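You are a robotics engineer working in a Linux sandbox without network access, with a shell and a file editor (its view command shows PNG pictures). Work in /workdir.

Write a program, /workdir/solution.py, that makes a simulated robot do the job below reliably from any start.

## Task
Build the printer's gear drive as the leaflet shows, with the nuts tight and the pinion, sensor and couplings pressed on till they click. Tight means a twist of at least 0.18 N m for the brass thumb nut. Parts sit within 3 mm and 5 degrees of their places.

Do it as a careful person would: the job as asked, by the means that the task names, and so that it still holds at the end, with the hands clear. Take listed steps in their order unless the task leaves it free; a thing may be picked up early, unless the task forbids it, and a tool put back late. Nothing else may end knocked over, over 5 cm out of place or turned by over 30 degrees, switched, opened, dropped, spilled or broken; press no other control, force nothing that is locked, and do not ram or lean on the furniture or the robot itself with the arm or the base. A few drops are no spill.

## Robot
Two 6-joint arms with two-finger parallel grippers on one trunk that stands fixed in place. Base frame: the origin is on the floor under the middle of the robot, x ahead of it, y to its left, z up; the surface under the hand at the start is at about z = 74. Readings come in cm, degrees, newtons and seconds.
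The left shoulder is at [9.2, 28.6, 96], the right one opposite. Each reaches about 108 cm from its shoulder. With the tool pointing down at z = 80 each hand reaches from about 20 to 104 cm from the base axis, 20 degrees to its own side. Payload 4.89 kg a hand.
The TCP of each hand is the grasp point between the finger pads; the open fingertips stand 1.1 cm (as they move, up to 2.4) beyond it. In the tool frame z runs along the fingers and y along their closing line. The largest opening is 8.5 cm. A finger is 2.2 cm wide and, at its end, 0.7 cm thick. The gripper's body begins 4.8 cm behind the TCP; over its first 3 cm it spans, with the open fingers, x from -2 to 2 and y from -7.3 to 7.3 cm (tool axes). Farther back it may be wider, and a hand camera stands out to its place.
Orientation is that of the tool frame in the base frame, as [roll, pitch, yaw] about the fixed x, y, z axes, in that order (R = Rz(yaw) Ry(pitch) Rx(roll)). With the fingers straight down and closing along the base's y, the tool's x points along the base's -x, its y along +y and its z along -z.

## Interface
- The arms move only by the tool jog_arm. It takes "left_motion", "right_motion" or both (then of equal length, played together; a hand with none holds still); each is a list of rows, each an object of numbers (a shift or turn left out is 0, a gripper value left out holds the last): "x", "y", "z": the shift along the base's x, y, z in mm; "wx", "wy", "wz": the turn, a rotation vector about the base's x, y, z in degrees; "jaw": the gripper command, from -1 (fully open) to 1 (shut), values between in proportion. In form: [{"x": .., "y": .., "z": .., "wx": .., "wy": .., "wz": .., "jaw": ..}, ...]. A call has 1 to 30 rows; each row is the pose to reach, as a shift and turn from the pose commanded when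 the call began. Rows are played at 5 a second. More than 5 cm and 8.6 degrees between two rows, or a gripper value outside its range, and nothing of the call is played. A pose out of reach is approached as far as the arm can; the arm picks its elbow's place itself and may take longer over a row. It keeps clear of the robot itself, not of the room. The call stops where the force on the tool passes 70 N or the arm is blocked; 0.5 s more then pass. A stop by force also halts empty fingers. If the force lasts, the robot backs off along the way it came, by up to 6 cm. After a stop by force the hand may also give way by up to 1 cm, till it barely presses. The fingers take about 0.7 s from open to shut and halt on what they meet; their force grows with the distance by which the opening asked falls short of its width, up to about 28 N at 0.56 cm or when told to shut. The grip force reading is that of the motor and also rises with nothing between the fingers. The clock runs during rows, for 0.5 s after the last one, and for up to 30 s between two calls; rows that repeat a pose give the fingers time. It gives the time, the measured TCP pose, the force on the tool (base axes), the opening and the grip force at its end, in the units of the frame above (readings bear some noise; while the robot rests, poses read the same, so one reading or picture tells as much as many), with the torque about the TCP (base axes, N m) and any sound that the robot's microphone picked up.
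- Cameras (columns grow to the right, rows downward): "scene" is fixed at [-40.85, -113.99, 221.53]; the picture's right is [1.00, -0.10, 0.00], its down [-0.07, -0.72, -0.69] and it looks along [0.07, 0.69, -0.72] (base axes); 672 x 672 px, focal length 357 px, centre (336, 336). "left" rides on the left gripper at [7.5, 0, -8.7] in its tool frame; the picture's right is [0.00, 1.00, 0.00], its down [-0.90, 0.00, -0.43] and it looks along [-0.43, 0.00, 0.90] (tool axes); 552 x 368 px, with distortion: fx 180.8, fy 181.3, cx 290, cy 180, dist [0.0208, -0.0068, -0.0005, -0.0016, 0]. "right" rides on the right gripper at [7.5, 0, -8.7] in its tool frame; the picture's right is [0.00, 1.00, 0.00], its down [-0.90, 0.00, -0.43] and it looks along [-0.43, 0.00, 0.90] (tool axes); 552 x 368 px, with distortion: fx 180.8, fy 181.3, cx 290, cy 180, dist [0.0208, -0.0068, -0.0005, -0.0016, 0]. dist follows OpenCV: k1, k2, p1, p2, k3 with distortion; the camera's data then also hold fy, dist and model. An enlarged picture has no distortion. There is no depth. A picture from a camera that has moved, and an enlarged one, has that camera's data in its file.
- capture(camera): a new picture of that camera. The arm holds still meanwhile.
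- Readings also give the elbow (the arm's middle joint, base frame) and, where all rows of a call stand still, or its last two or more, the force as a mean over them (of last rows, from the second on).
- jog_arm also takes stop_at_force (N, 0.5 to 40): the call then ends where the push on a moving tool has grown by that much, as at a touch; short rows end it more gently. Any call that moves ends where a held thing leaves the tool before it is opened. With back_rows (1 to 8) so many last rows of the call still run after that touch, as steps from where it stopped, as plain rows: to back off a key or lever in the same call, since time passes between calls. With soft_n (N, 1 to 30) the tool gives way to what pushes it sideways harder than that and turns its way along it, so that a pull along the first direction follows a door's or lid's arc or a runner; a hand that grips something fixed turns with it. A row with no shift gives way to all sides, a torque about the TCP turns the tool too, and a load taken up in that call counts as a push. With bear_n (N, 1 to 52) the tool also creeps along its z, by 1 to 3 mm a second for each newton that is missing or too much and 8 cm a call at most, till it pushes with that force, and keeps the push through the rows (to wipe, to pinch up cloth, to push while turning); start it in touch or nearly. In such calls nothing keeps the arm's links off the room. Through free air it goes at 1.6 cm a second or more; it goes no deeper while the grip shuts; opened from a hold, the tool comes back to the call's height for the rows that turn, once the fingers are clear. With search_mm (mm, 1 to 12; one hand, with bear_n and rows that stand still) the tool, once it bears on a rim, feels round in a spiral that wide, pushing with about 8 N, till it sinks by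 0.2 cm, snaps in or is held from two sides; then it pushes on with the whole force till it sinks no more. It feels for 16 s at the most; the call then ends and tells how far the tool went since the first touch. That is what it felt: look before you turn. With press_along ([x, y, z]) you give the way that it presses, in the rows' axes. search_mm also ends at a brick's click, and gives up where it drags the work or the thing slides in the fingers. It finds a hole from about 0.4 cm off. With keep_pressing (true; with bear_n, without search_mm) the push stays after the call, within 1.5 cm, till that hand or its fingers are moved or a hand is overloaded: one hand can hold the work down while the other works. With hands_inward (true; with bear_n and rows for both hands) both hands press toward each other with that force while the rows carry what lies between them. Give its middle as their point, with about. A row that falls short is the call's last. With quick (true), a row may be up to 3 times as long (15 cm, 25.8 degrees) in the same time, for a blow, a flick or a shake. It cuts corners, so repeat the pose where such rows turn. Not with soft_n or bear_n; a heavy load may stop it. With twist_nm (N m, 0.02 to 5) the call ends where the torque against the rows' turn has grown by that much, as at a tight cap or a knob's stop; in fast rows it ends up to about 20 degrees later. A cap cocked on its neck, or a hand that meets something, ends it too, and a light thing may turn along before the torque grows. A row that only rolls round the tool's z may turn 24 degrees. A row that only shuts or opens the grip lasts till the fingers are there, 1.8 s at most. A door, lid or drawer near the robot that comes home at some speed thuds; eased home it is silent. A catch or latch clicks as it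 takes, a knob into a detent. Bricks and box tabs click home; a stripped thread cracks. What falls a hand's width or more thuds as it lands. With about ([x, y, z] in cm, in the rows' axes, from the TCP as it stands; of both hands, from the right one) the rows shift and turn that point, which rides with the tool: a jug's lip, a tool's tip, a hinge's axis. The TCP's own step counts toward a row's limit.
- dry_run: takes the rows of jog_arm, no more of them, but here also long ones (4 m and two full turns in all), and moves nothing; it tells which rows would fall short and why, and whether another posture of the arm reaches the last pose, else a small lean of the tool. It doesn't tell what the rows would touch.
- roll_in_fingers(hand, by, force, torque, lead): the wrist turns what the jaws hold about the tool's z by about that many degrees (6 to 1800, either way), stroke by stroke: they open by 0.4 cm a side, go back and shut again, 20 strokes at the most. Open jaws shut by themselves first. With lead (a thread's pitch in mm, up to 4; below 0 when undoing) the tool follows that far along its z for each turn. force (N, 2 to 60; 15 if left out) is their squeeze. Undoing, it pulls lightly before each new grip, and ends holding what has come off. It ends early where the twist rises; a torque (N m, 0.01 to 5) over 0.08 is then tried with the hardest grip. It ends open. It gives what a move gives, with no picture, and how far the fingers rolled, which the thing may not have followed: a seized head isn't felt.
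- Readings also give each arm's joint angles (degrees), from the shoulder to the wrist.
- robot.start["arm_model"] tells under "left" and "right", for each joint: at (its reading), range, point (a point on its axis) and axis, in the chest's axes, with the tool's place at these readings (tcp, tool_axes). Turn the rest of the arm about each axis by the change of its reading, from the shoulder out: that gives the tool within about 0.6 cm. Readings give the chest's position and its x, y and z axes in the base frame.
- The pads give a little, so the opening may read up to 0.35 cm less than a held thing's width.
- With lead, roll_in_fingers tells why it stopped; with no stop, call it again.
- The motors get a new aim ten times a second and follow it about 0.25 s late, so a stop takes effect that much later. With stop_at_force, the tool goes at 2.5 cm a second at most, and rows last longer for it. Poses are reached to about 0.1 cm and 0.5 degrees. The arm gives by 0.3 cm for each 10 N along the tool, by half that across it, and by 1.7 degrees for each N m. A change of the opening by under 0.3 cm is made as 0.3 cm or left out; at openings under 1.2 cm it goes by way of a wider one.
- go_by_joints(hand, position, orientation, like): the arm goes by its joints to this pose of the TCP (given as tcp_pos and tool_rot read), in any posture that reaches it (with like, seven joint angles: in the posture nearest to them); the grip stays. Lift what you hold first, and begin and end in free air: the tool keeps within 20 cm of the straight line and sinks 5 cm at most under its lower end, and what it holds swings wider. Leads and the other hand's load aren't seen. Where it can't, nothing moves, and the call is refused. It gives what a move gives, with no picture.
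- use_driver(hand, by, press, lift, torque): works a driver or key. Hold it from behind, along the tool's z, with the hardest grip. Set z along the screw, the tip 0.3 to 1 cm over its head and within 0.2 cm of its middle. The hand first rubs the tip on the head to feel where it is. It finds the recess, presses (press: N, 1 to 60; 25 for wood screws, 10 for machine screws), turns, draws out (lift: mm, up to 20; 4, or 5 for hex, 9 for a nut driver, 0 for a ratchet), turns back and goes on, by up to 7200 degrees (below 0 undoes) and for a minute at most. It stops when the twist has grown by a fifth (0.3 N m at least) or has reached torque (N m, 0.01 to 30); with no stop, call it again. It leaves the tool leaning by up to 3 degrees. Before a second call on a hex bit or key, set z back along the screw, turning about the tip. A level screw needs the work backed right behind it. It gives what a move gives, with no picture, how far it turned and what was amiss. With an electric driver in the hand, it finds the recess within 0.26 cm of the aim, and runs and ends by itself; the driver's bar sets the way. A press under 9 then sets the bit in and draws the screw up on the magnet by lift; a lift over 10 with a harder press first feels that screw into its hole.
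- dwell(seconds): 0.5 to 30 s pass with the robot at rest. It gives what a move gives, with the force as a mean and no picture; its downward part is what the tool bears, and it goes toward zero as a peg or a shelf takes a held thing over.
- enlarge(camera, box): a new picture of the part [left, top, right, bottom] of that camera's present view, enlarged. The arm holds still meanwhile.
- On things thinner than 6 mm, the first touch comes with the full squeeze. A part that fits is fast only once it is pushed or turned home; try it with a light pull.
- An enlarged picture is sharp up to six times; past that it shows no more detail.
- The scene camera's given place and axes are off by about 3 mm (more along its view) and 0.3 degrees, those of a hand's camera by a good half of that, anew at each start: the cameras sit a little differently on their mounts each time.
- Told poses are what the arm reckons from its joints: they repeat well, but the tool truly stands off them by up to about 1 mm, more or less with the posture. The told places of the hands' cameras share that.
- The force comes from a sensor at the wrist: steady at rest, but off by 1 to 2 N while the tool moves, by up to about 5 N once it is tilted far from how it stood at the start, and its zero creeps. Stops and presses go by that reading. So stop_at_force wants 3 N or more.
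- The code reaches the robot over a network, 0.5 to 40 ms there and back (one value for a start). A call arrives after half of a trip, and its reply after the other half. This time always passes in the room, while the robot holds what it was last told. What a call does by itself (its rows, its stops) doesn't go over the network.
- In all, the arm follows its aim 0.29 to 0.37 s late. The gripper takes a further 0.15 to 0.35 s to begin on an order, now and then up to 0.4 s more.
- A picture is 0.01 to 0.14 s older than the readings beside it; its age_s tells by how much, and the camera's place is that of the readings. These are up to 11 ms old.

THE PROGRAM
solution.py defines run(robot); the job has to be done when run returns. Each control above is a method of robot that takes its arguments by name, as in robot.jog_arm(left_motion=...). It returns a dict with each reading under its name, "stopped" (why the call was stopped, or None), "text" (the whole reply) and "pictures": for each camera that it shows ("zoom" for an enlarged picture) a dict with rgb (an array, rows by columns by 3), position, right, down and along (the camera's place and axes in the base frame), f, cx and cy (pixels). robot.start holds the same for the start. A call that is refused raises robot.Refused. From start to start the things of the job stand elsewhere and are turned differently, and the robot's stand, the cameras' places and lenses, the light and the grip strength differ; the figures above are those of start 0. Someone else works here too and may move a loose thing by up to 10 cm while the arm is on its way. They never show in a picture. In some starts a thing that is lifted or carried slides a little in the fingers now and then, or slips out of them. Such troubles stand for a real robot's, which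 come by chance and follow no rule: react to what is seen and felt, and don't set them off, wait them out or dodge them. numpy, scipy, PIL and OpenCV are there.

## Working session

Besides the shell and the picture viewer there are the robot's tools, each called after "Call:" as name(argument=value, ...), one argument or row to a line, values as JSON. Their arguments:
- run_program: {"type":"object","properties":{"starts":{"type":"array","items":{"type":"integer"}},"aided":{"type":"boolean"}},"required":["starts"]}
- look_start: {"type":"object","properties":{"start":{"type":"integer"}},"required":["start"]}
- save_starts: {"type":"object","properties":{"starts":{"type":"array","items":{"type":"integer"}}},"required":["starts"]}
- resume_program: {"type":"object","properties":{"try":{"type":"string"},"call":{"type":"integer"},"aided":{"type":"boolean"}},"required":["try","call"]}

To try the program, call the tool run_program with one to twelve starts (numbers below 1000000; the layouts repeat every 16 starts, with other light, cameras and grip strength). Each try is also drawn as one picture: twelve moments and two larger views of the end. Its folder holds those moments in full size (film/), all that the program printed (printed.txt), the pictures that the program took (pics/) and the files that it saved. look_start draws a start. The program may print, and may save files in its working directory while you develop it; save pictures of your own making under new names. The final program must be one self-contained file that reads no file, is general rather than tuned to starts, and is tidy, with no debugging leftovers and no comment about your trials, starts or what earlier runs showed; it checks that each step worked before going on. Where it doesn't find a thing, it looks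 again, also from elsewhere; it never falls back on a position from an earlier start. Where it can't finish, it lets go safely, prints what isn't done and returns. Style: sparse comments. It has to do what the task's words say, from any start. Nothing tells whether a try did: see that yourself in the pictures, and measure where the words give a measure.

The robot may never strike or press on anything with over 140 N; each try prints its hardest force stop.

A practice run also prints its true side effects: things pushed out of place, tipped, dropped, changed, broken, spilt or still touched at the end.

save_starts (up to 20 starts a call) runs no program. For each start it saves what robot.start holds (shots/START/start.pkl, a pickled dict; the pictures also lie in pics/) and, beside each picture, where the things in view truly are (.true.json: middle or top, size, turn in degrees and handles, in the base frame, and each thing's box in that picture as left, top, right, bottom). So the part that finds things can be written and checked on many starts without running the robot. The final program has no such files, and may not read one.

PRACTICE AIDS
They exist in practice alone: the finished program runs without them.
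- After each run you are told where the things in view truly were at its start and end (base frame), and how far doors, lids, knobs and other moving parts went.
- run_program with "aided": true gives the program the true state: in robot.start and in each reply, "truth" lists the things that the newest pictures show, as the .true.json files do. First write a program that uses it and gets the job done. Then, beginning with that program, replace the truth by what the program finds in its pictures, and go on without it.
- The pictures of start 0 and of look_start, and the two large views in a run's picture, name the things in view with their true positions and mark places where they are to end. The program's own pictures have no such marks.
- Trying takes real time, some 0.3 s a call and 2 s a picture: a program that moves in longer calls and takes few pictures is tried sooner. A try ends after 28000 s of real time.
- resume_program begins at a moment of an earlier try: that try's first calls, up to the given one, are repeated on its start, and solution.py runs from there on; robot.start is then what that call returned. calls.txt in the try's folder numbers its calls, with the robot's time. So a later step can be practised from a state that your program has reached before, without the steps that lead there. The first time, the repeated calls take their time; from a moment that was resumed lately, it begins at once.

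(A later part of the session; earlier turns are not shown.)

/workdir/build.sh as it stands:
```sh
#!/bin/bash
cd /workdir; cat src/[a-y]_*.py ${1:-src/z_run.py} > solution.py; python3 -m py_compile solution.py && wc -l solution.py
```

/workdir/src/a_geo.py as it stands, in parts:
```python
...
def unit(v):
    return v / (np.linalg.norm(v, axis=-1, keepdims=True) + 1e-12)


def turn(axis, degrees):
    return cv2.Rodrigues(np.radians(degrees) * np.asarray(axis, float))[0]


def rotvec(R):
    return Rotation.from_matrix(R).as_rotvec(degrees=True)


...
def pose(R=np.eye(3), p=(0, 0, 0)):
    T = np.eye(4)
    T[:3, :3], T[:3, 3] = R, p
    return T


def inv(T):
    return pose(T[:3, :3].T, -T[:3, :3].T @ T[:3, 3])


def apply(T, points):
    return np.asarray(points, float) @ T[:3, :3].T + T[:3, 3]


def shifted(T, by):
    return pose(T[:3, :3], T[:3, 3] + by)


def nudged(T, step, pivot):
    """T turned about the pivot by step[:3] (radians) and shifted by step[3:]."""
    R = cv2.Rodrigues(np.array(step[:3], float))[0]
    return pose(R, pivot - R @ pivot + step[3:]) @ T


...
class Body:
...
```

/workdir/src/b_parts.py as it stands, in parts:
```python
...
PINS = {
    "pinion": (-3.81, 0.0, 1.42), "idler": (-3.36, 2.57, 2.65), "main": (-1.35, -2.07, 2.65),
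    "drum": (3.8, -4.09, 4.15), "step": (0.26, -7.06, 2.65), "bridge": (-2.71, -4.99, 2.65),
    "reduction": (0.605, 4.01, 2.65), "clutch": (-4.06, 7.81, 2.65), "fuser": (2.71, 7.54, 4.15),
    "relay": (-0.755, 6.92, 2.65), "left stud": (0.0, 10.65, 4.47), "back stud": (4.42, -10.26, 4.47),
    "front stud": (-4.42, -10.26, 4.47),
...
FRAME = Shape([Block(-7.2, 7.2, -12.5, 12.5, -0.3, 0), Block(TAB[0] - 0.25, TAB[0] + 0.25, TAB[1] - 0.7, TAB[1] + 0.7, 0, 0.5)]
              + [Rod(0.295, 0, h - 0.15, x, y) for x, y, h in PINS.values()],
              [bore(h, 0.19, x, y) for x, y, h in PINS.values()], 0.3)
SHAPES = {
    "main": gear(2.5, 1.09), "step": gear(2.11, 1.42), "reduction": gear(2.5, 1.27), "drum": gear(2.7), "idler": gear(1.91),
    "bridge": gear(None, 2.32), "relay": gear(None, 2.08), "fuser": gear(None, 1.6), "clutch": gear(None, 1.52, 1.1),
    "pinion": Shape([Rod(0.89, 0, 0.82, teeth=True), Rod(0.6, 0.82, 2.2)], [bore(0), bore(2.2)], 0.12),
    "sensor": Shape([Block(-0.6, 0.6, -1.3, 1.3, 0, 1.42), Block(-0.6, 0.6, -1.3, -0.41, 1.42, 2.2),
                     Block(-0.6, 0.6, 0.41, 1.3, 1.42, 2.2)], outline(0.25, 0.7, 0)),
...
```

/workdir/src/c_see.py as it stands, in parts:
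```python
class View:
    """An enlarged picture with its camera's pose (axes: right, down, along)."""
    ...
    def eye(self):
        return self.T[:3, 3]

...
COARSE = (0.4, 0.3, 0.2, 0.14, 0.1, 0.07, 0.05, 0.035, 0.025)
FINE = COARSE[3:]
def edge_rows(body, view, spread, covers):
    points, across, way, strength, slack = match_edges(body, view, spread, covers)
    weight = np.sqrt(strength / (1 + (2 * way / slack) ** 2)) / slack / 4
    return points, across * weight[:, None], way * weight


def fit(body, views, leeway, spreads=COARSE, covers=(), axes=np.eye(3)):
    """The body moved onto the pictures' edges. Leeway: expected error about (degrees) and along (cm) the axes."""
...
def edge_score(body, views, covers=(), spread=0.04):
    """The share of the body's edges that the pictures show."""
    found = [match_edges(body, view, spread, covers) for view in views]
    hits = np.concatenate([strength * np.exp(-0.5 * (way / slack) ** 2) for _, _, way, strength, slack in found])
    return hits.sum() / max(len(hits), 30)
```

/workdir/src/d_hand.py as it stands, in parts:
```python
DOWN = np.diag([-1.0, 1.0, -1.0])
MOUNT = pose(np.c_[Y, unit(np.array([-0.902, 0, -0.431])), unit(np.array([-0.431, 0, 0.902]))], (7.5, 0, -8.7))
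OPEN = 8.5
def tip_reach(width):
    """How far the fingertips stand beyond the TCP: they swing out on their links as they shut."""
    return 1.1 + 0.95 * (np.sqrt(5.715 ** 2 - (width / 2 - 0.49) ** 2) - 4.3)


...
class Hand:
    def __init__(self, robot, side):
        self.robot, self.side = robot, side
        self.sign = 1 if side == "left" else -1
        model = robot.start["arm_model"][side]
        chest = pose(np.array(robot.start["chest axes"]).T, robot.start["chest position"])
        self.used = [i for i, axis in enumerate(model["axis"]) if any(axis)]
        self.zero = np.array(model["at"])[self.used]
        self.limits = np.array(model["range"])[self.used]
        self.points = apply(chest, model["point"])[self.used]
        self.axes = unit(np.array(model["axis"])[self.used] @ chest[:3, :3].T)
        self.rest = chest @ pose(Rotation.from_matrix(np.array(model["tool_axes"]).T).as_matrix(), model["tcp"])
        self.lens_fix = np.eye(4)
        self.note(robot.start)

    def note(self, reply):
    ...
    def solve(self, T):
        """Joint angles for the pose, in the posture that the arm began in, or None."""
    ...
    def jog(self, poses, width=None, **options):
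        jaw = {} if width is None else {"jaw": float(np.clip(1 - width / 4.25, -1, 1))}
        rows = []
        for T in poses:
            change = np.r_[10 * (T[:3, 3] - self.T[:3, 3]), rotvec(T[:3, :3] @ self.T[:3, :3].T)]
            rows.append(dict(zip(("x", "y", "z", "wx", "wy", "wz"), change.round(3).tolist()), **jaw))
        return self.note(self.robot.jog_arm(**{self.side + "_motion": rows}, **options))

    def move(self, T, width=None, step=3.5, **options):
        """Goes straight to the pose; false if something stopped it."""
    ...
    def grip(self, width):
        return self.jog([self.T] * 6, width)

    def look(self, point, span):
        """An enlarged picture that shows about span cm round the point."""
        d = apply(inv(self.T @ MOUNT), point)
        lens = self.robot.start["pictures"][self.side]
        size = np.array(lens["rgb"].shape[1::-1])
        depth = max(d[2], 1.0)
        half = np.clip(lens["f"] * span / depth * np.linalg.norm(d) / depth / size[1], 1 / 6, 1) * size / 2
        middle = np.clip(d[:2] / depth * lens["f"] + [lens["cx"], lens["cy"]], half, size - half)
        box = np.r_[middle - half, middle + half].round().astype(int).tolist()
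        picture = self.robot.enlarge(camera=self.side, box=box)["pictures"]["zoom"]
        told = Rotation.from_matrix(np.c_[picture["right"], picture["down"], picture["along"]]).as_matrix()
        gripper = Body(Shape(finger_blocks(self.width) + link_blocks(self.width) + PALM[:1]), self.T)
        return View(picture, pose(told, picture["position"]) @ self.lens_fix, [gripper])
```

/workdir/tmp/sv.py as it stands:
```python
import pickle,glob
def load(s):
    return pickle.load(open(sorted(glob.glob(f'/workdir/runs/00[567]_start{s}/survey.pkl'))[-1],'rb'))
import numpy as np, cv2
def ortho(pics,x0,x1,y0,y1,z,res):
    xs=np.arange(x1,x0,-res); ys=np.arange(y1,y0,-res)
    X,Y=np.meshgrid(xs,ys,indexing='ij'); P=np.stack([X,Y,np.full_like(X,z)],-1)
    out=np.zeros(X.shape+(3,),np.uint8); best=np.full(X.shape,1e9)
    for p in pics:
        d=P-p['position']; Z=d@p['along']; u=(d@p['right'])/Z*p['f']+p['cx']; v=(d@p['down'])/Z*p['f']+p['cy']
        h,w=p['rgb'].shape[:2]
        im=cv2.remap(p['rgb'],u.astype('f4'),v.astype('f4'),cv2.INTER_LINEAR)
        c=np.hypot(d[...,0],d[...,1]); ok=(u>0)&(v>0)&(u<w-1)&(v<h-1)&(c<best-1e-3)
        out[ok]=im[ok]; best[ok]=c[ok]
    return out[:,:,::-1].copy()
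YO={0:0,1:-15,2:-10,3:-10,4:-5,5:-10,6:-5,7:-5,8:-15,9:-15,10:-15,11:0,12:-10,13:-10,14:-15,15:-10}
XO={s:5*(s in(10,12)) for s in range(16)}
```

```bash
cd /workdir/tmp && cat > c1.py <<'EOF'
from dev import *
def joint(items, F0, base, free=True, spreads=(0.3,0.2,0.14,0.1,0.07,0.05,0.035,0.025,0.025)):
    body=Body(FRAME,F0.copy()); fix=np.eye(4); tot=np.zeros(6)
    for sp in spreads:
        rows=[];gaps=[]
        st=1/np.r_[[np.radians(.3)]*3,[.25]*3]*(1 if free else 1000)
        rows.append(np.c_[np.zeros((6,6)),np.diag(st)]); gaps.append(-st*tot)
        for it in items:
            v=View(it[3],base(it)@fix)
            P,A,w=edge_rows(body,v,sp,())
            R=v.T[:3,:3]
            rows.append(np.c_[np.cross(P-body.middle,A),A,-np.cross(P-v.eye,A)@R,-A@R]); gaps.append(w)
        J=np.concatenate(rows); d=np.linalg.lstsq(J,np.concatenate(gaps),rcond=None)[0]
        body.T=nudged(body.T,d[:6],body.middle); fix=fix@nudged(np.eye(4),d[6:],np.zeros(3)); tot+=d[6:]
    return body,fix,np.sqrt(np.diag(np.linalg.inv(J.T@J)))
for s in (5,29):
    F,out=pickle.load(open(f'../runs/009_start{s}/cal.pkl','rb'))
    for side in('left','right'):
        items=[o for o in out if o[0]==side]
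        for nm,base in(('told',lambda it:it[4]),('tcp',lambda it:it[2]@MOUNT)):
          for free in (False,True):
            b,fix,sd=joint(items,pose(p=F),base,free)
            res=[];sc=[]
            for it in items:
                v=View(it[3],base(it)@fix)
                b1=fit(b,[v],(.01,.01,.5,.3,.3,.003),FINE); res.append(np.r_[b1.T[:3,3]-b.T[:3,3],rotvec(b1.T[:3,:3]@b.T[:3,:3].T)[2]]); sc.append(edge_score(b,[v]))
            res=np.array(res)
            print(s,side,nm,free,'F',b.T[:3,3],rotvec(b.T[:3,:3]),'fix',rotvec(fix[:3,:3]),fix[:3,3],'rms',res.std(0)[[0,1,3]],np.mean(sc).round(2))
EOF
python3 c1.py
```

```text
5 left told False F [81.949 -1.165 76.852] [0.197 0.003 0.538] fix [ 0. -0. -0.] [-0. -0. -0.] rms [0.088 0.03  0.215] 0.59
5 left told True F [81.919 -1.395 76.951] [-0.192  0.226  0.054] fix [ 0.054 -0.104 -0.048] [-0.229  0.02  -0.171] rms [0.006 0.01  0.023] 0.87
5 left tcp False F [81.952 -1.13  76.904] [ 0.647 -0.512  0.839] fix [ 0. -0. -0.] [-0. -0. -0.] rms [0.086 0.046 0.185] 0.58
5 left tcp True F [81.878 -1.299 77.003] [-0.031  0.03   0.058] fix [ 0.069 -0.096 -0.027] [-0.222 -0.003 -0.192] rms [0.014 0.008 0.023] 0.86
5 right told False F [81.884 -1.453 76.751] [-0.365  0.607 -0.308] fix [0. 0. 0.] [ 0. -0. -0.] rms [0.053 0.082 0.043] 0.72
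5 right told True F [81.752 -1.437 76.872] [-0.097  0.284 -0.165] fix [0.068 0.002 0.012] [ 0.076 -0.008 -0.273] rms [0.011 0.012 0.015] 0.9
5 right tcp False F [82.02  -1.434 76.828] [-0.314  0.206 -0.319] fix [0. 0. 0.] [ 0. -0. -0.] rms [0.062 0.089 0.044] 0.69
5 right tcp True F [81.887 -1.408 76.895] [-0.061  0.099 -0.179] fix [ 0.152 -0.031 -0.012] [ 0.096 -0.009 -0.272] rms [0.011 0.008 0.033] 0.9
29 left told False F [81.93  -1.239 76.828] [0.405 0.36  0.025] fix [ 0. -0. -0.] [-0. -0. -0.] rms [0.05  0.072 0.066] 0.65
29 left told True F [81.747 -1.233 76.834] [ 0.051  0.102 -0.154] fix [ 0.204 -0.029 -0.044] [-0.017 -0.031 -0.327] rms [0.006 0.011 0.011] 0.89
29 left tcp False F [81.997 -1.259 76.867] [ 0.431 -0.024  0.127] fix [ 0. -0. -0.] [-0. -0. -0.] rms [0.055 0.072 0.077] 0.61
29 left tcp True F [81.864 -1.256 76.886] [-0.017  0.057 -0.087] fix [ 0.237 -0.028 -0.058] [-0.025 -0.036 -0.366] rms [0.013 0.012 0.027] 0.89
29 right told False F [81.905 -1.302 77.071] [ 0.224 -0.172 -0.133] fix [-0.  0.  0.] [0. 0. 0.] rms [0.027 0.034 0.025] 0.85
29 right told True F [81.934 -1.28  76.963] [ 0.118 -0.003 -0.053] fix [ 0.099 -0.066 -0.108] [0.057 0.007 0.157] rms [0.009 0.019 0.021] 0.89
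29 right tcp False F [81.894 -1.305 77.106] [ 0.191 -0.215 -0.064] fix [-0.  0.  0.] [0. 0. 0.] rms [0.025 0.025 0.031] 0.87
29 right tcp True F [81.897 -1.292 76.984] [ 0.127 -0.051 -0.068] fix [ 0.163 -0.101 -0.033] [ 0.057 -0.     0.139] rms [0.016 0.015 0.032] 0.89
```

```bash
cd /workdir/tmp && python3 - <<'EOF'
from sv import *
o,t=load(0)
for x in t: print(x)
print(o.keys())
EOF
cat ../runs/008_start0/solution.py | tail -40; ls ../runs/008_start0; head -20 ../runs/009_start5/calls.txt
```

```text
{'name': 'main gear', 'centre': [80.0, 35.3, 75.9], 'size': [4.7, 4.7, 2.7], 'yaw': 99.0, 'tilt': 0, 'foot_top_z': [74.6, 77.3]}
{'name': 'bridge gear', 'centre': [71.4, 44.9, 75.9], 'size': [4.3, 4.3, 2.7], 'yaw': -163.0, 'tilt': 0, 'foot_top_z': [74.6, 77.3]}
{'name': 'step gear', 'centre': [82.3, 25.7, 75.9], 'size': [3.9, 3.9, 2.7], 'yaw': 82.0, 'tilt': 0, 'foot_top_z': [74.6, 77.3]}
{'name': 'drum gear', 'centre': [73.0, 29.4, 75.9], 'size': [5.1, 5.1, 2.7], 'yaw': -90.0, 'tilt': 0, 'foot_top_z': [74.6, 77.3]}
{'name': 'idler gear', 'centre': [69.8, 53.0, 75.6], 'size': [3.5, 3.5, 2.7], 'yaw': 83.0, 'tilt': 13, 'foot_top_z': [73.9, 77.4]}
{'name': 'reduction gear', 'centre': [90.1, 42.0, 75.9], 'size': [4.7, 4.7, 2.7], 'yaw': -93.0, 'tilt': 0, 'foot_top_z': [74.6, 77.3]}
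{'name': 'relay gear', 'centre': [91.3, 51.3, 75.9], 'size': [3.9, 3.9, 2.7], 'yaw': 54.0, 'tilt': 0, 'foot_top_z': [74.6, 77.3]}
{'name': 'fuser gear', 'centre': [84.7, 44.9, 75.9], 'size': [2.9, 2.9, 2.7], 'yaw': 8.0, 'tilt': 0, 'foot_top_z': [74.6, 77.3]}
{'name': 'clutch gear', 'centre': [73.0, 38.2, 75.9], 'size': [2.7, 2.7, 2.7], 'yaw': -90.0, 'tilt': 0, 'foot_top_z': [74.6, 77.3]}
{'name': 'gear cover', 'centre': [87.4, -20.8, 76.5], 'size': [23.6, 12.0, 2.3], 'yaw': -90.0, 'tilt': 0, 'foot_top_z': [75.4, 77.7], 'handles': [[86.3, -20.8, 76.9]]}
{'name': 'spacer sleeve', 'centre': [76.7, -28.4, 76.0], 'size': [1.4, 1.4, 2.8], 'yaw': 38.0, 'tilt': 0, 'foot_top_z': [74.6, 77.4]}
{'name': 'spacer sleeve', 'centre': [77.5, -11.8, 76.0], 'size': [1.4, 1.4, 2.8], 'yaw': 71.0, 'tilt': 0, 'foot_top_z': [74.6, 77.4]}
{'name': 'spacer sleeve', 'centre': [75.2, -20.8, 76.0], 'size': [1.4, 1.4, 2.8], 'yaw': -127.0, 'tilt': 0, 'foot_top_z': [74.6, 77.4]}
{'name': 'brass thumb nut', 'centre': [71.6, -10.0, 75.3], 'size': [2.6, 2.6, 1.5], 'yaw': -90.0, 'tilt': 0, 'foot_top_z': [74.6, 76.1]}
{'name': 'brass thumb nut', 'centre': [51.7, -11.7, 74.7], 'size': [2.6, 2.6, 1.5], 'yaw': 169.0, 'tilt': 0, 'foot_top_z': [74.0, 75.5]}
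{'name': 'brass thumb nut', 'centre': [57.7, -24.2, 74.7], 'size': [2.6, 2.6, 1.5], 'yaw': 70.0, 'tilt': 0, 'foot_top_z': [74.0, 75.5]}
{'name': 'drive coupling', 'centre': [71.4, -21.9, 75.3], 'size': [1.8, 1.8, 1.4], 'yaw': 105.0, 'tilt': 0, 'foot_top_z': [74.6, 76.0]}
{'name': 'motor pinion', 'centre': [82.4, -35.3, 74.7], 'size': [1.5, 1.5, 2.2], 'yaw': -138.0, 'tilt': 97, 'foot_top_z': [73.6, 75.8]}
{'name': 'speed sensor', 'centre': [77.4, -35.1, 75.0], 'size': [2.6, 1.2, 2.2], 'yaw': -5.0, 'tilt': 109, 'foot_top_z': [74.0, 75.9]}
{'name': 'spacer board', 'centre': [81.4, -20.8, 74.9], 'size': [27.0, 25.0, 1.8], 'yaw': -90.0, 'tilt': 0, 'foot_top_z': [74.0, 75.8]}
{'name': 'gear drive leaflet', 'centre': [107.6, 4.4, 87.3], 'size': [42.0, 19.3, 26.5], 'yaw': -89.0, 'tilt': 0, 'foot_top_z': [74.0, 100.5]}
{'name': 'drive frame', 'centre': [81.9, 8.7, 77.7], 'size': [25.0, 14.4, 7.4], 'yaw': -90.0, 'tilt': 0, 'foot_top_z': [74.0, 81.4]}
{'name': 'gear board', 'centre': [81.4, 38.2, 74.9], 'size': [27.0, 25.0, 1.8], 'yaw': -90.0, 'tilt': 0, 'foot_top_z': [74.0, 75.8]}
{'name': 'drive coupling', 'centre': [61.7, -30.3, 74.7], 'size': [1.8, 1.8, 1.4], 'yaw': 27.0, 'tilt': 0, 'foot_top_z': [74.0, 75.4]}
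dict_keys(['L0', 'L1', 'P', 'R0', 'R1', 'R2'])
def run(robot):
    L, Rr = Arm(robot, "left"), Arm(robot, "right")
    out = {}
    def shot(arm, name, P, w=92):
        c = arm.p + arm.R @ [7.5, 0, -8.7]
        d = arm.R.T @ (np.array(P) - c)
        Z = d @ [-0.431, 0, 0.902]; u = d[1] / Z * 181 + 290; v = d @ [-0.902, 0, -0.431] / Z * 181 + 180
        h = w * 2 / 3
        o = robot.enlarge(camera=arm.side, box=[int(u - w / 2), int(v - h / 2), int(u + w / 2), int(v + h / 2)])
        out[name] = o["pictures"]["zoom"]
    G = dict(main=(80, 35.3), bridge=(71.4, 44.9), step=(82.3, 25.7), drum=(73, 29.4), idler=(69.8, 53), reduction=(90.1, 42), relay=(91.3, 51.3), fuser=(84.7, 44.9), clutch=(73, 38.2))
    Rr.go([60, -35, 104])
    L.go([62, 50, 100], pitch(45)); L.go([66, 50, 83], pitch(45)); robot.dwell(seconds=0.5)
    for n in ("idler", "bridge"): shot(L, n, G[n] + (75.9,))
    L.go([66, 34, 83]); robot.dwell(seconds=0.5)
    for n in ("drum", "clutch"): shot(L, n, G[n] + (75.9,))
    L.go([77, 32, 84]); robot.dwell(seconds=0.5)
    for n in ("main", "step"): shot(L, n, G[n] + (75.9,))
    L.go([84, 47, 85]); robot.dwell(seconds=0.5)
    for n in ("fuser", "relay", "reduction"): shot(L, n, G[n] + (75.9,))
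    L.go([72, 30, 90]); L.go([68, 9, 86]); robot.dwell(seconds=0.5)
    for k, y in enumerate((17, 11.5, 6, 0.5)): shot(L, f"frame{k}", (82, y, 78))
    L.go([60, 30, 100], DOWN)
    Rr.go([58, -28, 100], pitch(45)); Rr.go([59, -28, 83]); robot.dwell(seconds=0.5)
    shot(Rr, "coupling", (61.7, -30.3, 74.7)); shot(Rr, "nut", (57.7, -24.2, 74.7))
    Rr.go([75, -33, 84]); robot.dwell(seconds=0.5)
    shot(Rr, "sensor", (77.4, -35.1, 75)); shot(Rr, "sleeve", (76.7, -28.4, 76)); shot(Rr, "handle", (86.3, -20.8, 76.9))
    Rr.go([82, -35, 86], DOWN); robot.dwell(seconds=0.5)
    shot(Rr, "sensor2", (77.4, -35.1, 75)); shot(Rr, "pinion", (82.4, -35.3, 74.7))
    Rr.go([69, -30.3, 82], DOWN); robot.dwell(seconds=0.5)
    shot(Rr, "coupling2", (61.7, -30.3, 74.7))
    # gripper seen from the other hand
    Rr.go([60, -25, 100], DOWN)
    L.go([60, 12, 106], yawp(-90, 64.5)); robot.dwell(seconds=0.5)
    shot(L, "grip_side", (60, -25, 112), 230)
    Rr.go([60, -25, 100], yawp(90, 0))
    for k, j in enumerate((-1, 0, 0.5, 1)):
        o = robot.jog_arm(right_motion=[dict(jaw=j)] * 6); print(j, o["right_width"], o["right_grip_force"])
        shot(L, f"grip{k}", (60, -25, 104), 100)
    pickle.dump(out, open("meas.pkl", "wb"))
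calls.txt
film
film.png
meas.pkl
pics
printed.txt
solution.py
1 2.8 s jog_arm
2 6.0 s jog_arm
3 7.0 s dwell
4 7.0 s enlarge
5 9.4 s jog_arm
6 10.4 s dwell
7 10.4 s enlarge
8 12.8 s jog_arm
9 13.8 s dwell
10 13.8 s enlarge
11 16.2 s jog_arm
12 17.2 s dwell
13 17.2 s enlarge
14 19.8 s jog_arm
15 20.8 s dwell
16 20.8 s enlarge
17 23.2 s jog_arm
18 24.2 s dwell
19 24.2 s enlarge
20 26.6 s jog_arm
```

View /workdir/tmp/leaf.png

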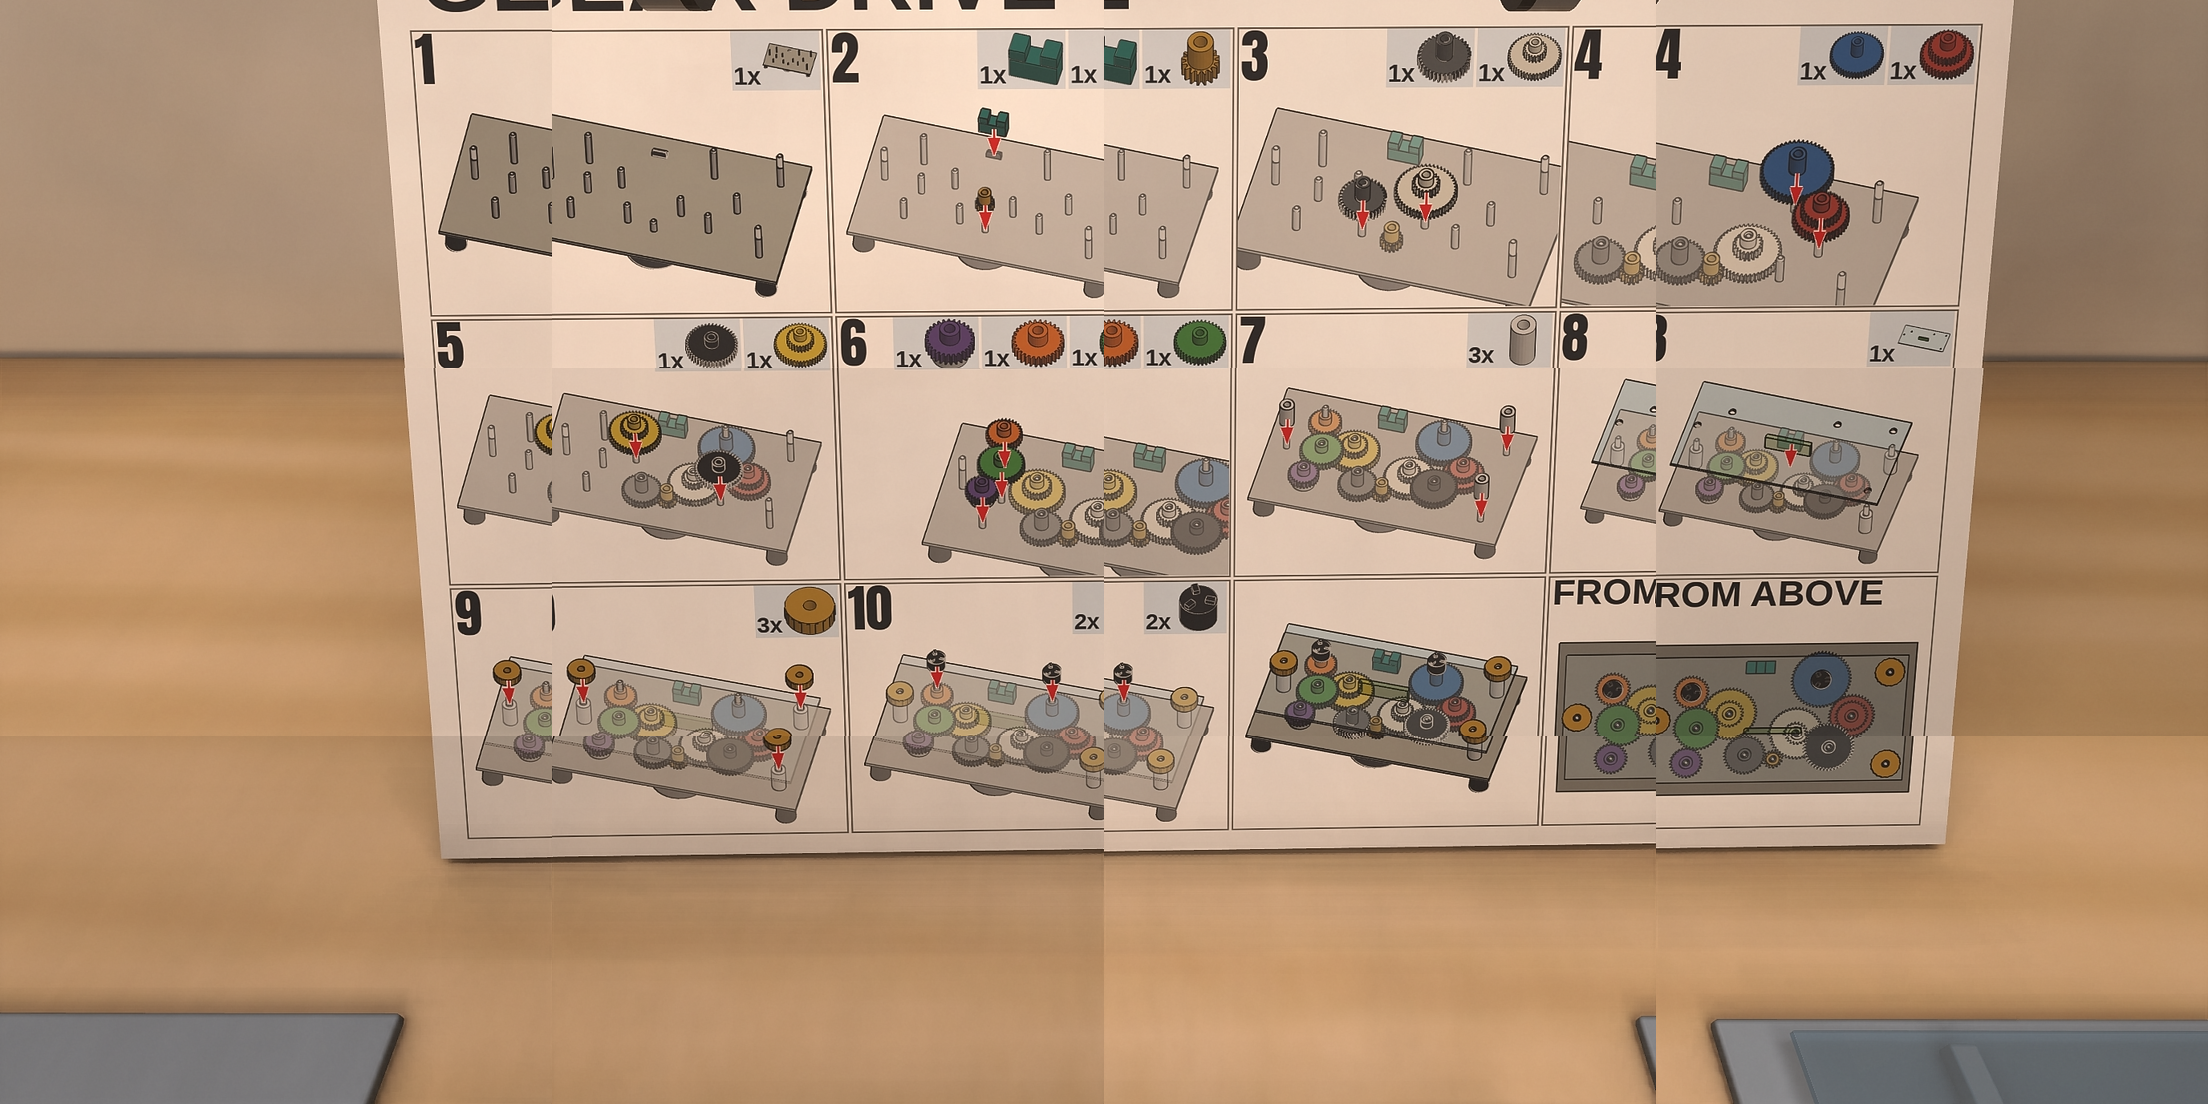

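```bash
cd /workdir && python3 - <<'EOF'
import re
s=open('src/d_hand.py').read()
s=s.replace('''        told = Rotation.from_matrix(np.c_[picture["right"], picture["down"], picture["along"]]).as_matrix()
''','')
s=s.replace('View(picture, pose(told, picture["position"]) @ self.lens_fix, [gripper])','View(picture, self.T @ self.mount, [gripper])')
s=s.replace('self.lens_fix = np.eye(4)','self.mount = MOUNT')
s=s.replace('d = apply(inv(self.T @ MOUNT), point)','d = apply(inv(self.T @ self.mount), point)')
s=s.replace('MOUNT = pose(np.c_[Y, unit(np.array([-0.902, 0, -0.431])), unit(np.array([-0.431, 0, 0.902]))], (7.5, 0, -8.7))','MOUNT = pose(turn(Y, -25.4) @ turn(Z, 90), (7.5, 0, -8.7))')
open('src/d_hand.py','w').write(s)
s=open('src/c_see.py').read()
s+='''

def calibrate(frame, views):
    """The frame's pose and the camera's error on its mount that together suit all the views."""
    frame, error, moved = Body(frame.shape, frame.T), np.eye(4), np.zeros(6)
    stiff = 1 / np.r_[[np.radians(0.2)] * 3, [0.25] * 3]
    for spread in COARSE + COARSE[-1:]:
        rows, gaps = [np.c_[np.zeros((6, 6)), np.diag(stiff)], 0.5 * np.eye(6, 12)], [-stiff * moved, np.zeros(6)]
        for view in views:
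            points, across, way = edge_rows(frame, view, spread, ())
            R = view.T[:3, :3]
            rows.append(np.c_[np.cross(points - frame.middle, across), across, -np.cross(points - view.eye, across) @ R, -across @ R])
            gaps.append(way)
        step = np.linalg.lstsq(np.concatenate(rows), np.concatenate(gaps), rcond=None)[0]
        frame.T = nudged(frame.T, step[:6], frame.middle)
        change = nudged(np.eye(4), step[6:], np.zeros(3))
        error, moved = error @ change, moved + step[6:]
        for view in views:
            view.T = view.T @ change
    return frame, error
'''
open('src/c_see.py','w').write(s)
EOF
cd tmp; python3 - <<'EOF'
from dev import *
print(MOUNT, np.degrees(np.arctan2(.431,.902)))
for s in (5,29):
    F,out=pickle.load(open(f'../runs/009_start{s}/cal.pkl','rb'))
    for side in('left','right'):
        items=[o for o in out if o[0]==side]
        print([rotvec(MOUNT[:3,:3].T@(inv(o[2])@o[4])[:3,:3]).round(2) for o in items if o[1] in((90,0,0),(-90,0,0))])
        for sub in (None,[(90,0,0),(-90,0,0),(0,20,0)],[(90,0,0),(-90,0,0),(0,20,0),(-45,15,0),(45,15,0)]):
            it=[o for o in items if sub is None or o[1] in sub]
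            b,e=calibrate(Body(FRAME,pose(p=F)),[View(o[3],o[2]@MOUNT) for o in it])
            print(s,side,len(it),b.T[:3,3],rotvec(b.T[:3,:3]),rotvec(e[:3,:3]),e[:3,3], 'tcp in cam',apply(inv(MOUNT@e),[0,0,2.5]))
EOF
```

```text
[[ 0.    -0.903 -0.429  7.5  ]
 [ 1.     0.     0.     0.   ]
 [ 0.    -0.429  0.903 -8.7  ]
 [ 0.     0.     0.     1.   ]] 25.53973281830302
[array([0.02, 0.21, 0.1 ]), array([-0.17, -0.17, -0.06])]
5 left 8 [81.876 -1.298 77.006] [-0.013  0.072  0.061] [-0.011 -0.056 -0.02 ] [-0.239  0.02  -0.187] tcp in cam [ 0.252  1.948 13.522]
5 left 3 [81.891 -1.294 76.98 ] [ 0.137 -0.079  0.078] [ 0.015 -0.056 -0.011] [-0.232  0.01  -0.161] tcp in cam [ 0.245  1.965 13.494]
5 left 5 [81.88  -1.3   76.968] [0.028 0.018 0.068] [ 0.    -0.054 -0.009] [-0.238  0.002 -0.151] tcp in cam [ 0.251  1.969 13.485]
[array([0.02, 0.21, 0.03]), array([-0.13, -0.16, -0.1 ])]
5 right 10 [81.887 -1.409 76.893] [-0.053  0.114 -0.173] [ 0.038 -0.02  -0.01 ] [ 0.091 -0.001 -0.268] tcp in cam [-0.087  1.981 13.601]
5 right 3 [81.883 -1.408 76.85 ] [-0.058  0.063 -0.195] [ 0.056  0.01  -0.003] [ 0.077 -0.01  -0.239] tcp in cam [-0.08   1.994 13.572]
5 right 5 [81.885 -1.407 76.864] [-0.084  0.123 -0.162] [ 0.101  0.002 -0.009] [ 0.078  0.008 -0.251] tcp in cam [-0.079  1.987 13.582]
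[array([-0.13,  0.04,  0.06]), array([-0.09, -0.02,  0.02])]
29 left 8 [81.863 -1.256 76.89 ] [-0.021  0.092 -0.105] [ 0.099 -0.019 -0.027] [-0.032 -0.035 -0.368] tcp in cam [ 0.035  2.03  13.699]
29 left 3 [81.879 -1.259 76.899] [ 0.021 -0.069 -0.12 ] [ 0.06  -0.025 -0.012] [-0.036 -0.058 -0.367] tcp in cam [ 0.042  2.043 13.699]
29 left 5 [81.865 -1.262 76.911] [ 0.027  0.012 -0.114] [ 0.076 -0.028 -0.019] [-0.028 -0.042 -0.379] tcp in cam [ 0.034  2.031 13.711]
[array([-0.11,  0.03,  0.11]), array([-0.07, -0.11,  0.05])]
29 right 10 [81.896 -1.292 76.987] [ 0.145 -0.025 -0.058] [ 0.049 -0.069 -0.029] [0.043 0.011 0.139] tcp in cam [-0.029  1.971 13.194]
29 right 3 [81.914 -1.285 76.906] [ 0.128 -0.136 -0.09 ] [ 0.041 -0.03  -0.029] [ 0.038 -0.026  0.223] tcp in cam [-0.032  2.007 13.11 ]
29 right 5 [81.9  -1.29 76.98] [ 0.101 -0.055 -0.039] [ 0.089 -0.048 -0.04 ] [0.04  0.02  0.154] tcp in cam [-0.03   1.971 13.177]
```

```bash
cd /workdir && sed -i 's/turn(Y, -25.4)/turn(Y, -25.45)/' src/d_hand.py && cat > tmp/ecommon.py <<'EOF'


import pickle
np.set_printoptions(precision=2, suppress=True, linewidth=200)
def aimed(point, dist, yaw, tilt=0, side=0, back=12):
    R = turn(Z, yaw) @ turn(Y, -tilt) @ turn(X, side) @ DOWN
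    ray = R @ turn(Y, -back) @ Z
    return pose(R, point - ray * dist - R @ MOUNT[:3, 3])
def calib(h, F):
    vs = []
    for a in ((0, 20, 0), (90, 0, 0), (45, 15, 0), (-45, 15, 0), (-90, 0, 0)):
        T = aimed(F, 24, *a)
        if h.solve(T) is None: continue
        h.move(T); vs.append(h.look(F, 20))
    b, e = calibrate(Body(FRAME, pose(p=F)), vs)
    h.mount = h.mount @ e; h.frame = b
    print(h.side, "frame", b.T[:3, 3], rotvec(b.T[:3, :3]), e[:3, 3])
def exact(h, T, **o):
    h.move(T, **o)
    err = T[:3, 3] - h.T[:3, 3]
    if np.linalg.norm(err) > 0.03:
        h.move(T); print("   corr", err, T[:3, 3] - h.T[:3, 3])
def say(h, t):
    r = h.reply
    print("  ", t, h.T[:3, 3], rotvec(h.T[:3, :3] @ DOWN.T), "F", h.force, "T", h.torque, "w", h.width, r[h.side + "_grip_force"], r["stopped"], {k: r[k] for k in r if "sound" in k})
def grab(h, name, p, z_tip, width, yaw=0):
    """z_tip: height of the fingertips over the part's foot"""
    sh = SHAPES[name]; R = turn(Z, yaw) @ DOWN
    h.move(pose(R, np.array(p) + [0, 0, 14]), width + 1.5)
    h.move(pose(R, np.array(p) + [0, 0, 8]))
    b = Body(sh, pose(p=p)); v = h.look(b.middle, 7); b = fit(b, [v], (1, 1, 1, .3, .3, .03))
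    print(name, "at", b.T[:3, 3], edge_score(b, [v]).round(2))
    T = pose(R, b.T[:3, 3] + Z * (z_tip + tip_reach(width)))
    h.move(shifted(T, Z * 1.5)); exact(h, T); say(h, "before"); h.grip(0); say(h, "shut")
    rel = inv(h.T) @ b.T
    h.move(shifted(h.T, Z * 8)); say(h, "lifted")
    return rel
def inhand(h, name, rel):
    b = Body(SHAPES[name], h.T @ rel); v = h.look(b.middle, 6.5); c = fit(b, [v], (2, 2, .01, .15, .1, .1))
    r2 = inv(h.T) @ c.T
    print("   in hand", rel[:3, 3], r2[:3, 3], r2[:3, 2], edge_score(c, [v]).round(2))
    LOG.append((name, v.rgb, v.f, v.centre, v.T, h.T, h.width, c.T))
    return r2
LOG = []
def over(h, rel, pin, z, yaw=0, off=(0, 0)):
    x, y, _ = PINS[pin]
    R = turn(Z, yaw) @ DOWN
    return pose(R, apply(h.frame.T, [x + off[0], y + off[1], z]) - R @ rel[:3, 3])
EOF
cat > tmp/e2b.py <<'EOF'
def run(robot):
    L, Rr = Hand(robot, "left"), Hand(robot, "right")
    F = np.array([81.9, 8.7, 76.9])
    Rr.move(pose(DOWN, (50, -48, 104))); calib(L, F)
    h = L
    rel = grab(h, "main", (80, 35.3, 74.6), 1.85, 1.2)
    h.move(over(h, rel, "main", 9)); h.move(over(h, rel, "main", 5.2))
    rel = inhand(h, "main", rel)
    print(h.reply["text"])
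    for off in ((0.6, 0), (0.3, 0), (0, .2), (.15, 0), (0, -.1), (-.05, 0), (0, 0)):
        exact(h, over(h, rel, "main", 3.0, off=off))
        T = over(h, rel, "main", 1.5, off=off)
        h.move(T, step=0.2, stop_at_force=4); say(h, f"off {off} z={(h.T @ rel)[2, 3] - h.frame.T[2, 3]:.2f}")
        h.move(over(h, rel, "main", 3.0, off=off))
    rel = inhand(h, "main", rel)
    exact(h, over(h, rel, "main", 3.0)); h.move(over(h, rel, "main", -.3), step=.3, stop_at_force=4); say(h, f"home z={(h.T @ rel)[2, 3] - h.frame.T[2, 3]:.2f}")
    print(h.reply["text"])
    h.grip(2.2); say(h, "open"); h.move(shifted(h.T, Z * 8))
    # drum onto the long shaft, with the search
    rel = grab(h, "drum", (73, 29.4, 74.6), 1.2, 1.2)
    h.move(over(h, rel, "drum", 9)); h.move(over(h, rel, "drum", 5.2)); rel = inhand(h, "drum", rel)
    exact(h, over(h, rel, "drum", 4.3, off=(.3, .1))); h.jog([h.T] * 5, bear_n=8, search_mm=5); say(h, f"search z={(h.T @ rel)[2, 3] - h.frame.T[2, 3]:.2f}"); print(h.reply["text"])
    h.move(shifted(h.T, -Z * 4.5), step=.3, stop_at_force=4); say(h, f"home z={(h.T @ rel)[2, 3] - h.frame.T[2, 3]:.2f}")
    h.grip(2.2); h.move(shifted(h.T, Z * 8))
    L.move(pose(DOWN, (50, 48, 104)))
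    h = Rr; calib(h, F)
    rel = grab(h, "sleeve", (75.2, -20.8, 74.6), 1.2, 1.4)
    h.move(over(h, rel, "front stud", 9)); h.move(over(h, rel, "front stud", 5.2)); rel = inhand(h, "sleeve", rel)
    exact(h, over(h, rel, "front stud", 4.8)); h.move(over(h, rel, "front stud", -.3), step=.3, stop_at_force=4); say(h, f"home z={(h.T @ rel)[2, 3] - h.frame.T[2, 3]:.2f}")
    h.grip(2.4); h.move(shifted(h.T, Z * 8))
    rel = grab(h, "nut", (57.7, -24.2, 74.0), .5, 2.6)
    h.move(over(h, rel, "front stud", 9)); h.move(over(h, rel, "front stud", 5.2)); rel = inhand(h, "nut", rel)
    exact(h, over(h, rel, "front stud", 4.8)); h.move(over(h, rel, "front stud", 2), step=.2, stop_at_force=4); say(h, f"nut z={(h.T @ rel)[2, 3] - h.frame.T[2, 3]:.2f}"); print(h.reply["text"])
    for k in range(3):
        h.note(robot.roll_in_fingers(hand="right", by=720, force=20, torque=0.25, lead=1.0)); say(h, "roll"); print(h.reply["text"][:500])
        b = Body(SHAPES["nut"], h.T @ rel); v = h.look(b.middle, 6); c = fit(b, [v], (1, 1, .01, .02, .02, .5)); print("   nut z", c.T[2, 3] - h.frame.T[2, 3], b.T[2, 3] - h.frame.T[2, 3], edge_score(c, [v]))
    h.grip(3.6); h.move(shifted(h.T, Z * 8))
    rel = grab(h, "coupling", (61.7, -30.3, 74.0), .3, 1.8)
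    h.move(over(h, rel, "fuser", 9)); h.move(over(h, rel, "fuser", 5.2)); rel = inhand(h, "coupling", rel)
    exact(h, over(h, rel, "fuser", 4.5))
    for f in (4, 6, 6, 6, 6):
        h.move(over(h, rel, "fuser", 2), step=.1, stop_at_force=f); say(h, f"cpl z={(h.T @ rel)[2, 3] - h.frame.T[2, 3]:.2f}"); print(h.reply["text"][:300])
    rel = inhand(h, "coupling", rel)
    h.grip(3); h.move(shifted(h.T, Z * 5)); h.look(apply(h.frame.T, PINS["fuser"]), 6)
    pickle.dump(LOG, open("log.pkl", "wb"))
EOF
cat tmp/ecommon.py tmp/e2b.py > tmp/e2.py; ./build.sh tmp/e2.py
```

```text
577 solution.py
```

Call:
run_program(
  starts=[0],
)

```text
start 0: the program ran to its end; ended at 962 s after 578 calls; force stops 0; side effects: none; picture: runs/010_start0/film.png
truly, at the start (base frame, cm): main gear middle [80.0, 35.3, 75.9], turned 99.0 degrees; bridge gear middle [71.4, 44.9, 75.9], turned -163.0 degrees; step gear middle [82.3, 25.7, 75.9], turned 82.0 degrees; drum gear middle [73.0, 29.4, 75.9], turned -90.0 degrees; idler gear middle [69.8, 53.0, 75.6], turned 83.0 degrees; reduction gear middle [90.1, 42.0, 75.9], turned -93.0 degrees; relay gear middle [91.3, 51.3, 75.9], turned 54.0 degrees; fuser gear middle [84.7, 44.9, 75.9], turned 8.0 degrees; clutch gear middle [73.0, 38.2, 75.9], turned -90.0 degrees; gear cover middle [87.4, -20.8, 76.5], turned -90.0 degrees; spacer sleeve middle [76.7, -28.4, 76.0], turned 38.0 degrees; spacer sleeve middle [77.5, -11.8, 76.0], turned 71.0 degrees; spacer sleeve middle [75.2, -20.8, 76.0], turned -127.0 degrees; brass thumb nut middle [71.6, -10.0, 75.3], turned -90.0 degrees; brass thumb nut middle [51.7, -11.7, 74.7], turned 169.0 degrees; brass thumb nut middle [57.7, -24.2, 74.7], turned 70.0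 degrees
truly, at the end (base frame, cm): main gear middle [80.5, 6.7, 78.3], turned 102.0 degrees; bridge gear middle [71.4, 44.9, 75.9], turned -163.0 degrees; step gear middle [82.3, 25.7, 75.9], turned 82.0 degrees; drum gear middle [85.6, 4.7, 78.3], turned -90.0 degrees; idler gear middle [69.8, 53.0, 75.6], turned 83.0 degrees; reduction gear middle [90.1, 42.0, 75.9], turned -93.0 degrees; relay gear middle [91.3, 51.3, 75.9], turned 54.0 degrees; fuser gear middle [84.7, 44.9, 75.9], turned 8.0 degrees; clutch gear middle [73.0, 38.2, 75.9], turned -90.0 degrees; gear cover middle [87.4, -20.8, 76.5], turned -90.0 degrees; spacer sleeve middle [76.7, -28.4, 76.0], turned 38.0 degrees; spacer sleeve middle [77.5, -11.8, 76.0], turned 71.0 degrees; spacer sleeve middle [66.6, -1.9, 74.6], turned 101.0 degrees; brass thumb nut middle [71.6, -10.0, 75.3], turned -90.0 degrees; brass thumb nut middle [51.7, -11.7, 74.7], turned 169.0 degrees; brass thumb nut middle [77.4, -1.4, 80.9], turned 76.0 degrees
ft_grip_force: 0.0
left_joint angles: [-25.2, -7.5, 0.0, 112.1, 104.5, 90.2, -25.2]
left_elbow: [1.3, 39.0, 138.09]
right_tcp_pos: 
   cpl z=2.11 [81.87 14.23 82.  ] [ 3.59 -4.41 -0.16] F [-2.1  0.7  5.2] T [-0.03  0.04 -0.01] w 1.76 27.4 stopped in row 4 (right hand): the force on the tool changed by as much as was asked; the commanded pose now lies on the row's line, as far along as the tool got {}
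time_s: 605.9
left_tcp_pos: [49.95, 47.97, 104.03]
left_tool_rot: [179.9, -0.2, 180.0]
left_force: [-1.4, 0.0, 0.5]
left_torque: [-0.01, -0.21, 0.0]
left_width: 2.21
left_grip_force: 0.0
left_joint angles: [-25.2, -7.5, 0.0, 112.1, 104.5, 90.2, -25.2]
left_elbow: [1.3, 39.0, 138.09]
right_tcp_pos: [
   cpl z=2.11 [81.89 14.23 82.01] [ 3.39 -4.5  -0.07] F [-2.6  0.5  4. ] T [ 0.03 -0.04 -0.01] w 1.76 27.5 stopped in row 5 (right hand): the force on the tool changed by as much as was asked; the commanded pose now lies on the row's line, as far along as the tool got {}
time_s: 747.0
left_tcp_pos: [49.97, 48.0, 104.0]
left_tool_rot: [179.9, -0.2, 180.0]
left_force: [-1.3, 0.7, 0.7]
left_torque: [-0.1, -0.2, 0.01]
left_width: 2.21
left_grip_force: 0.0
left_joint angles: [-25.2, -7.5, 0.0, 112.1, 104.5, 90.2, -25.2]
left_elbow: [1.3, 39.0, 138.09]
right_tcp_pos: [81.
   cpl z=2.13 [81.91 14.2  82.03] [ 3.39 -4.5   0.03] F [-2.6 -0.3  5.3] T [ 0.1   0.   -0.02] w 1.76 28.6 stopped in row 4 (right hand): the force on the tool changed by as much as was asked; the commanded pose now lies on the row's line, as far along as the tool got {}
time_s: 867.5
left_tcp_pos: [49.95, 47.95, 104.02]
left_tool_rot: [179.9, -0.2, 180.0]
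left_force: [-0.9, 0.5, 0.6]
left_torque: [-0.08, -0.14, 0.01]
left_width: 2.21
left_grip_force: 0.0
left_joint angles: [-25.2, -7.5, 0.0, 112.1, 104.5, 90.2, -25.2]
left_elbow: [1.3, 39.0, 138.09]
right_tcp_pos: 
   cpl z=2.13 [81.88 14.18 82.03] [ 3.29 -4.6   0.03] F [-2.   0.1  5.3] T [ 0.06  0.01 -0.03] w 1.76 27.9 stopped in row 5 (right hand): the force on the tool changed by as much as was asked; the commanded pose now lies on the row's line, as far along as the tool got {}
time_s: 958.1
left_tcp_pos: [49.94, 47.99, 104.01]
left_tool_rot: [179.9, -0.2, 180.0]
left_force: [-0.8, 0.2, 1.1]
left_torque: [-0.03, -0.12, 0.0]
left_width: 2.21
left_grip_force: 0.1
left_joint angles: [-25.2, -7.5, 0.0, 112.1, 104.5, 90.2, -25.2]
left_elbow: [1.3, 39.0, 138.09]
right_tcp_pos: [
   in hand [-0.    0.01  2.69] [-0.02  0.03  2.68] [-0.01  0.   -1.  ] 0.81
```

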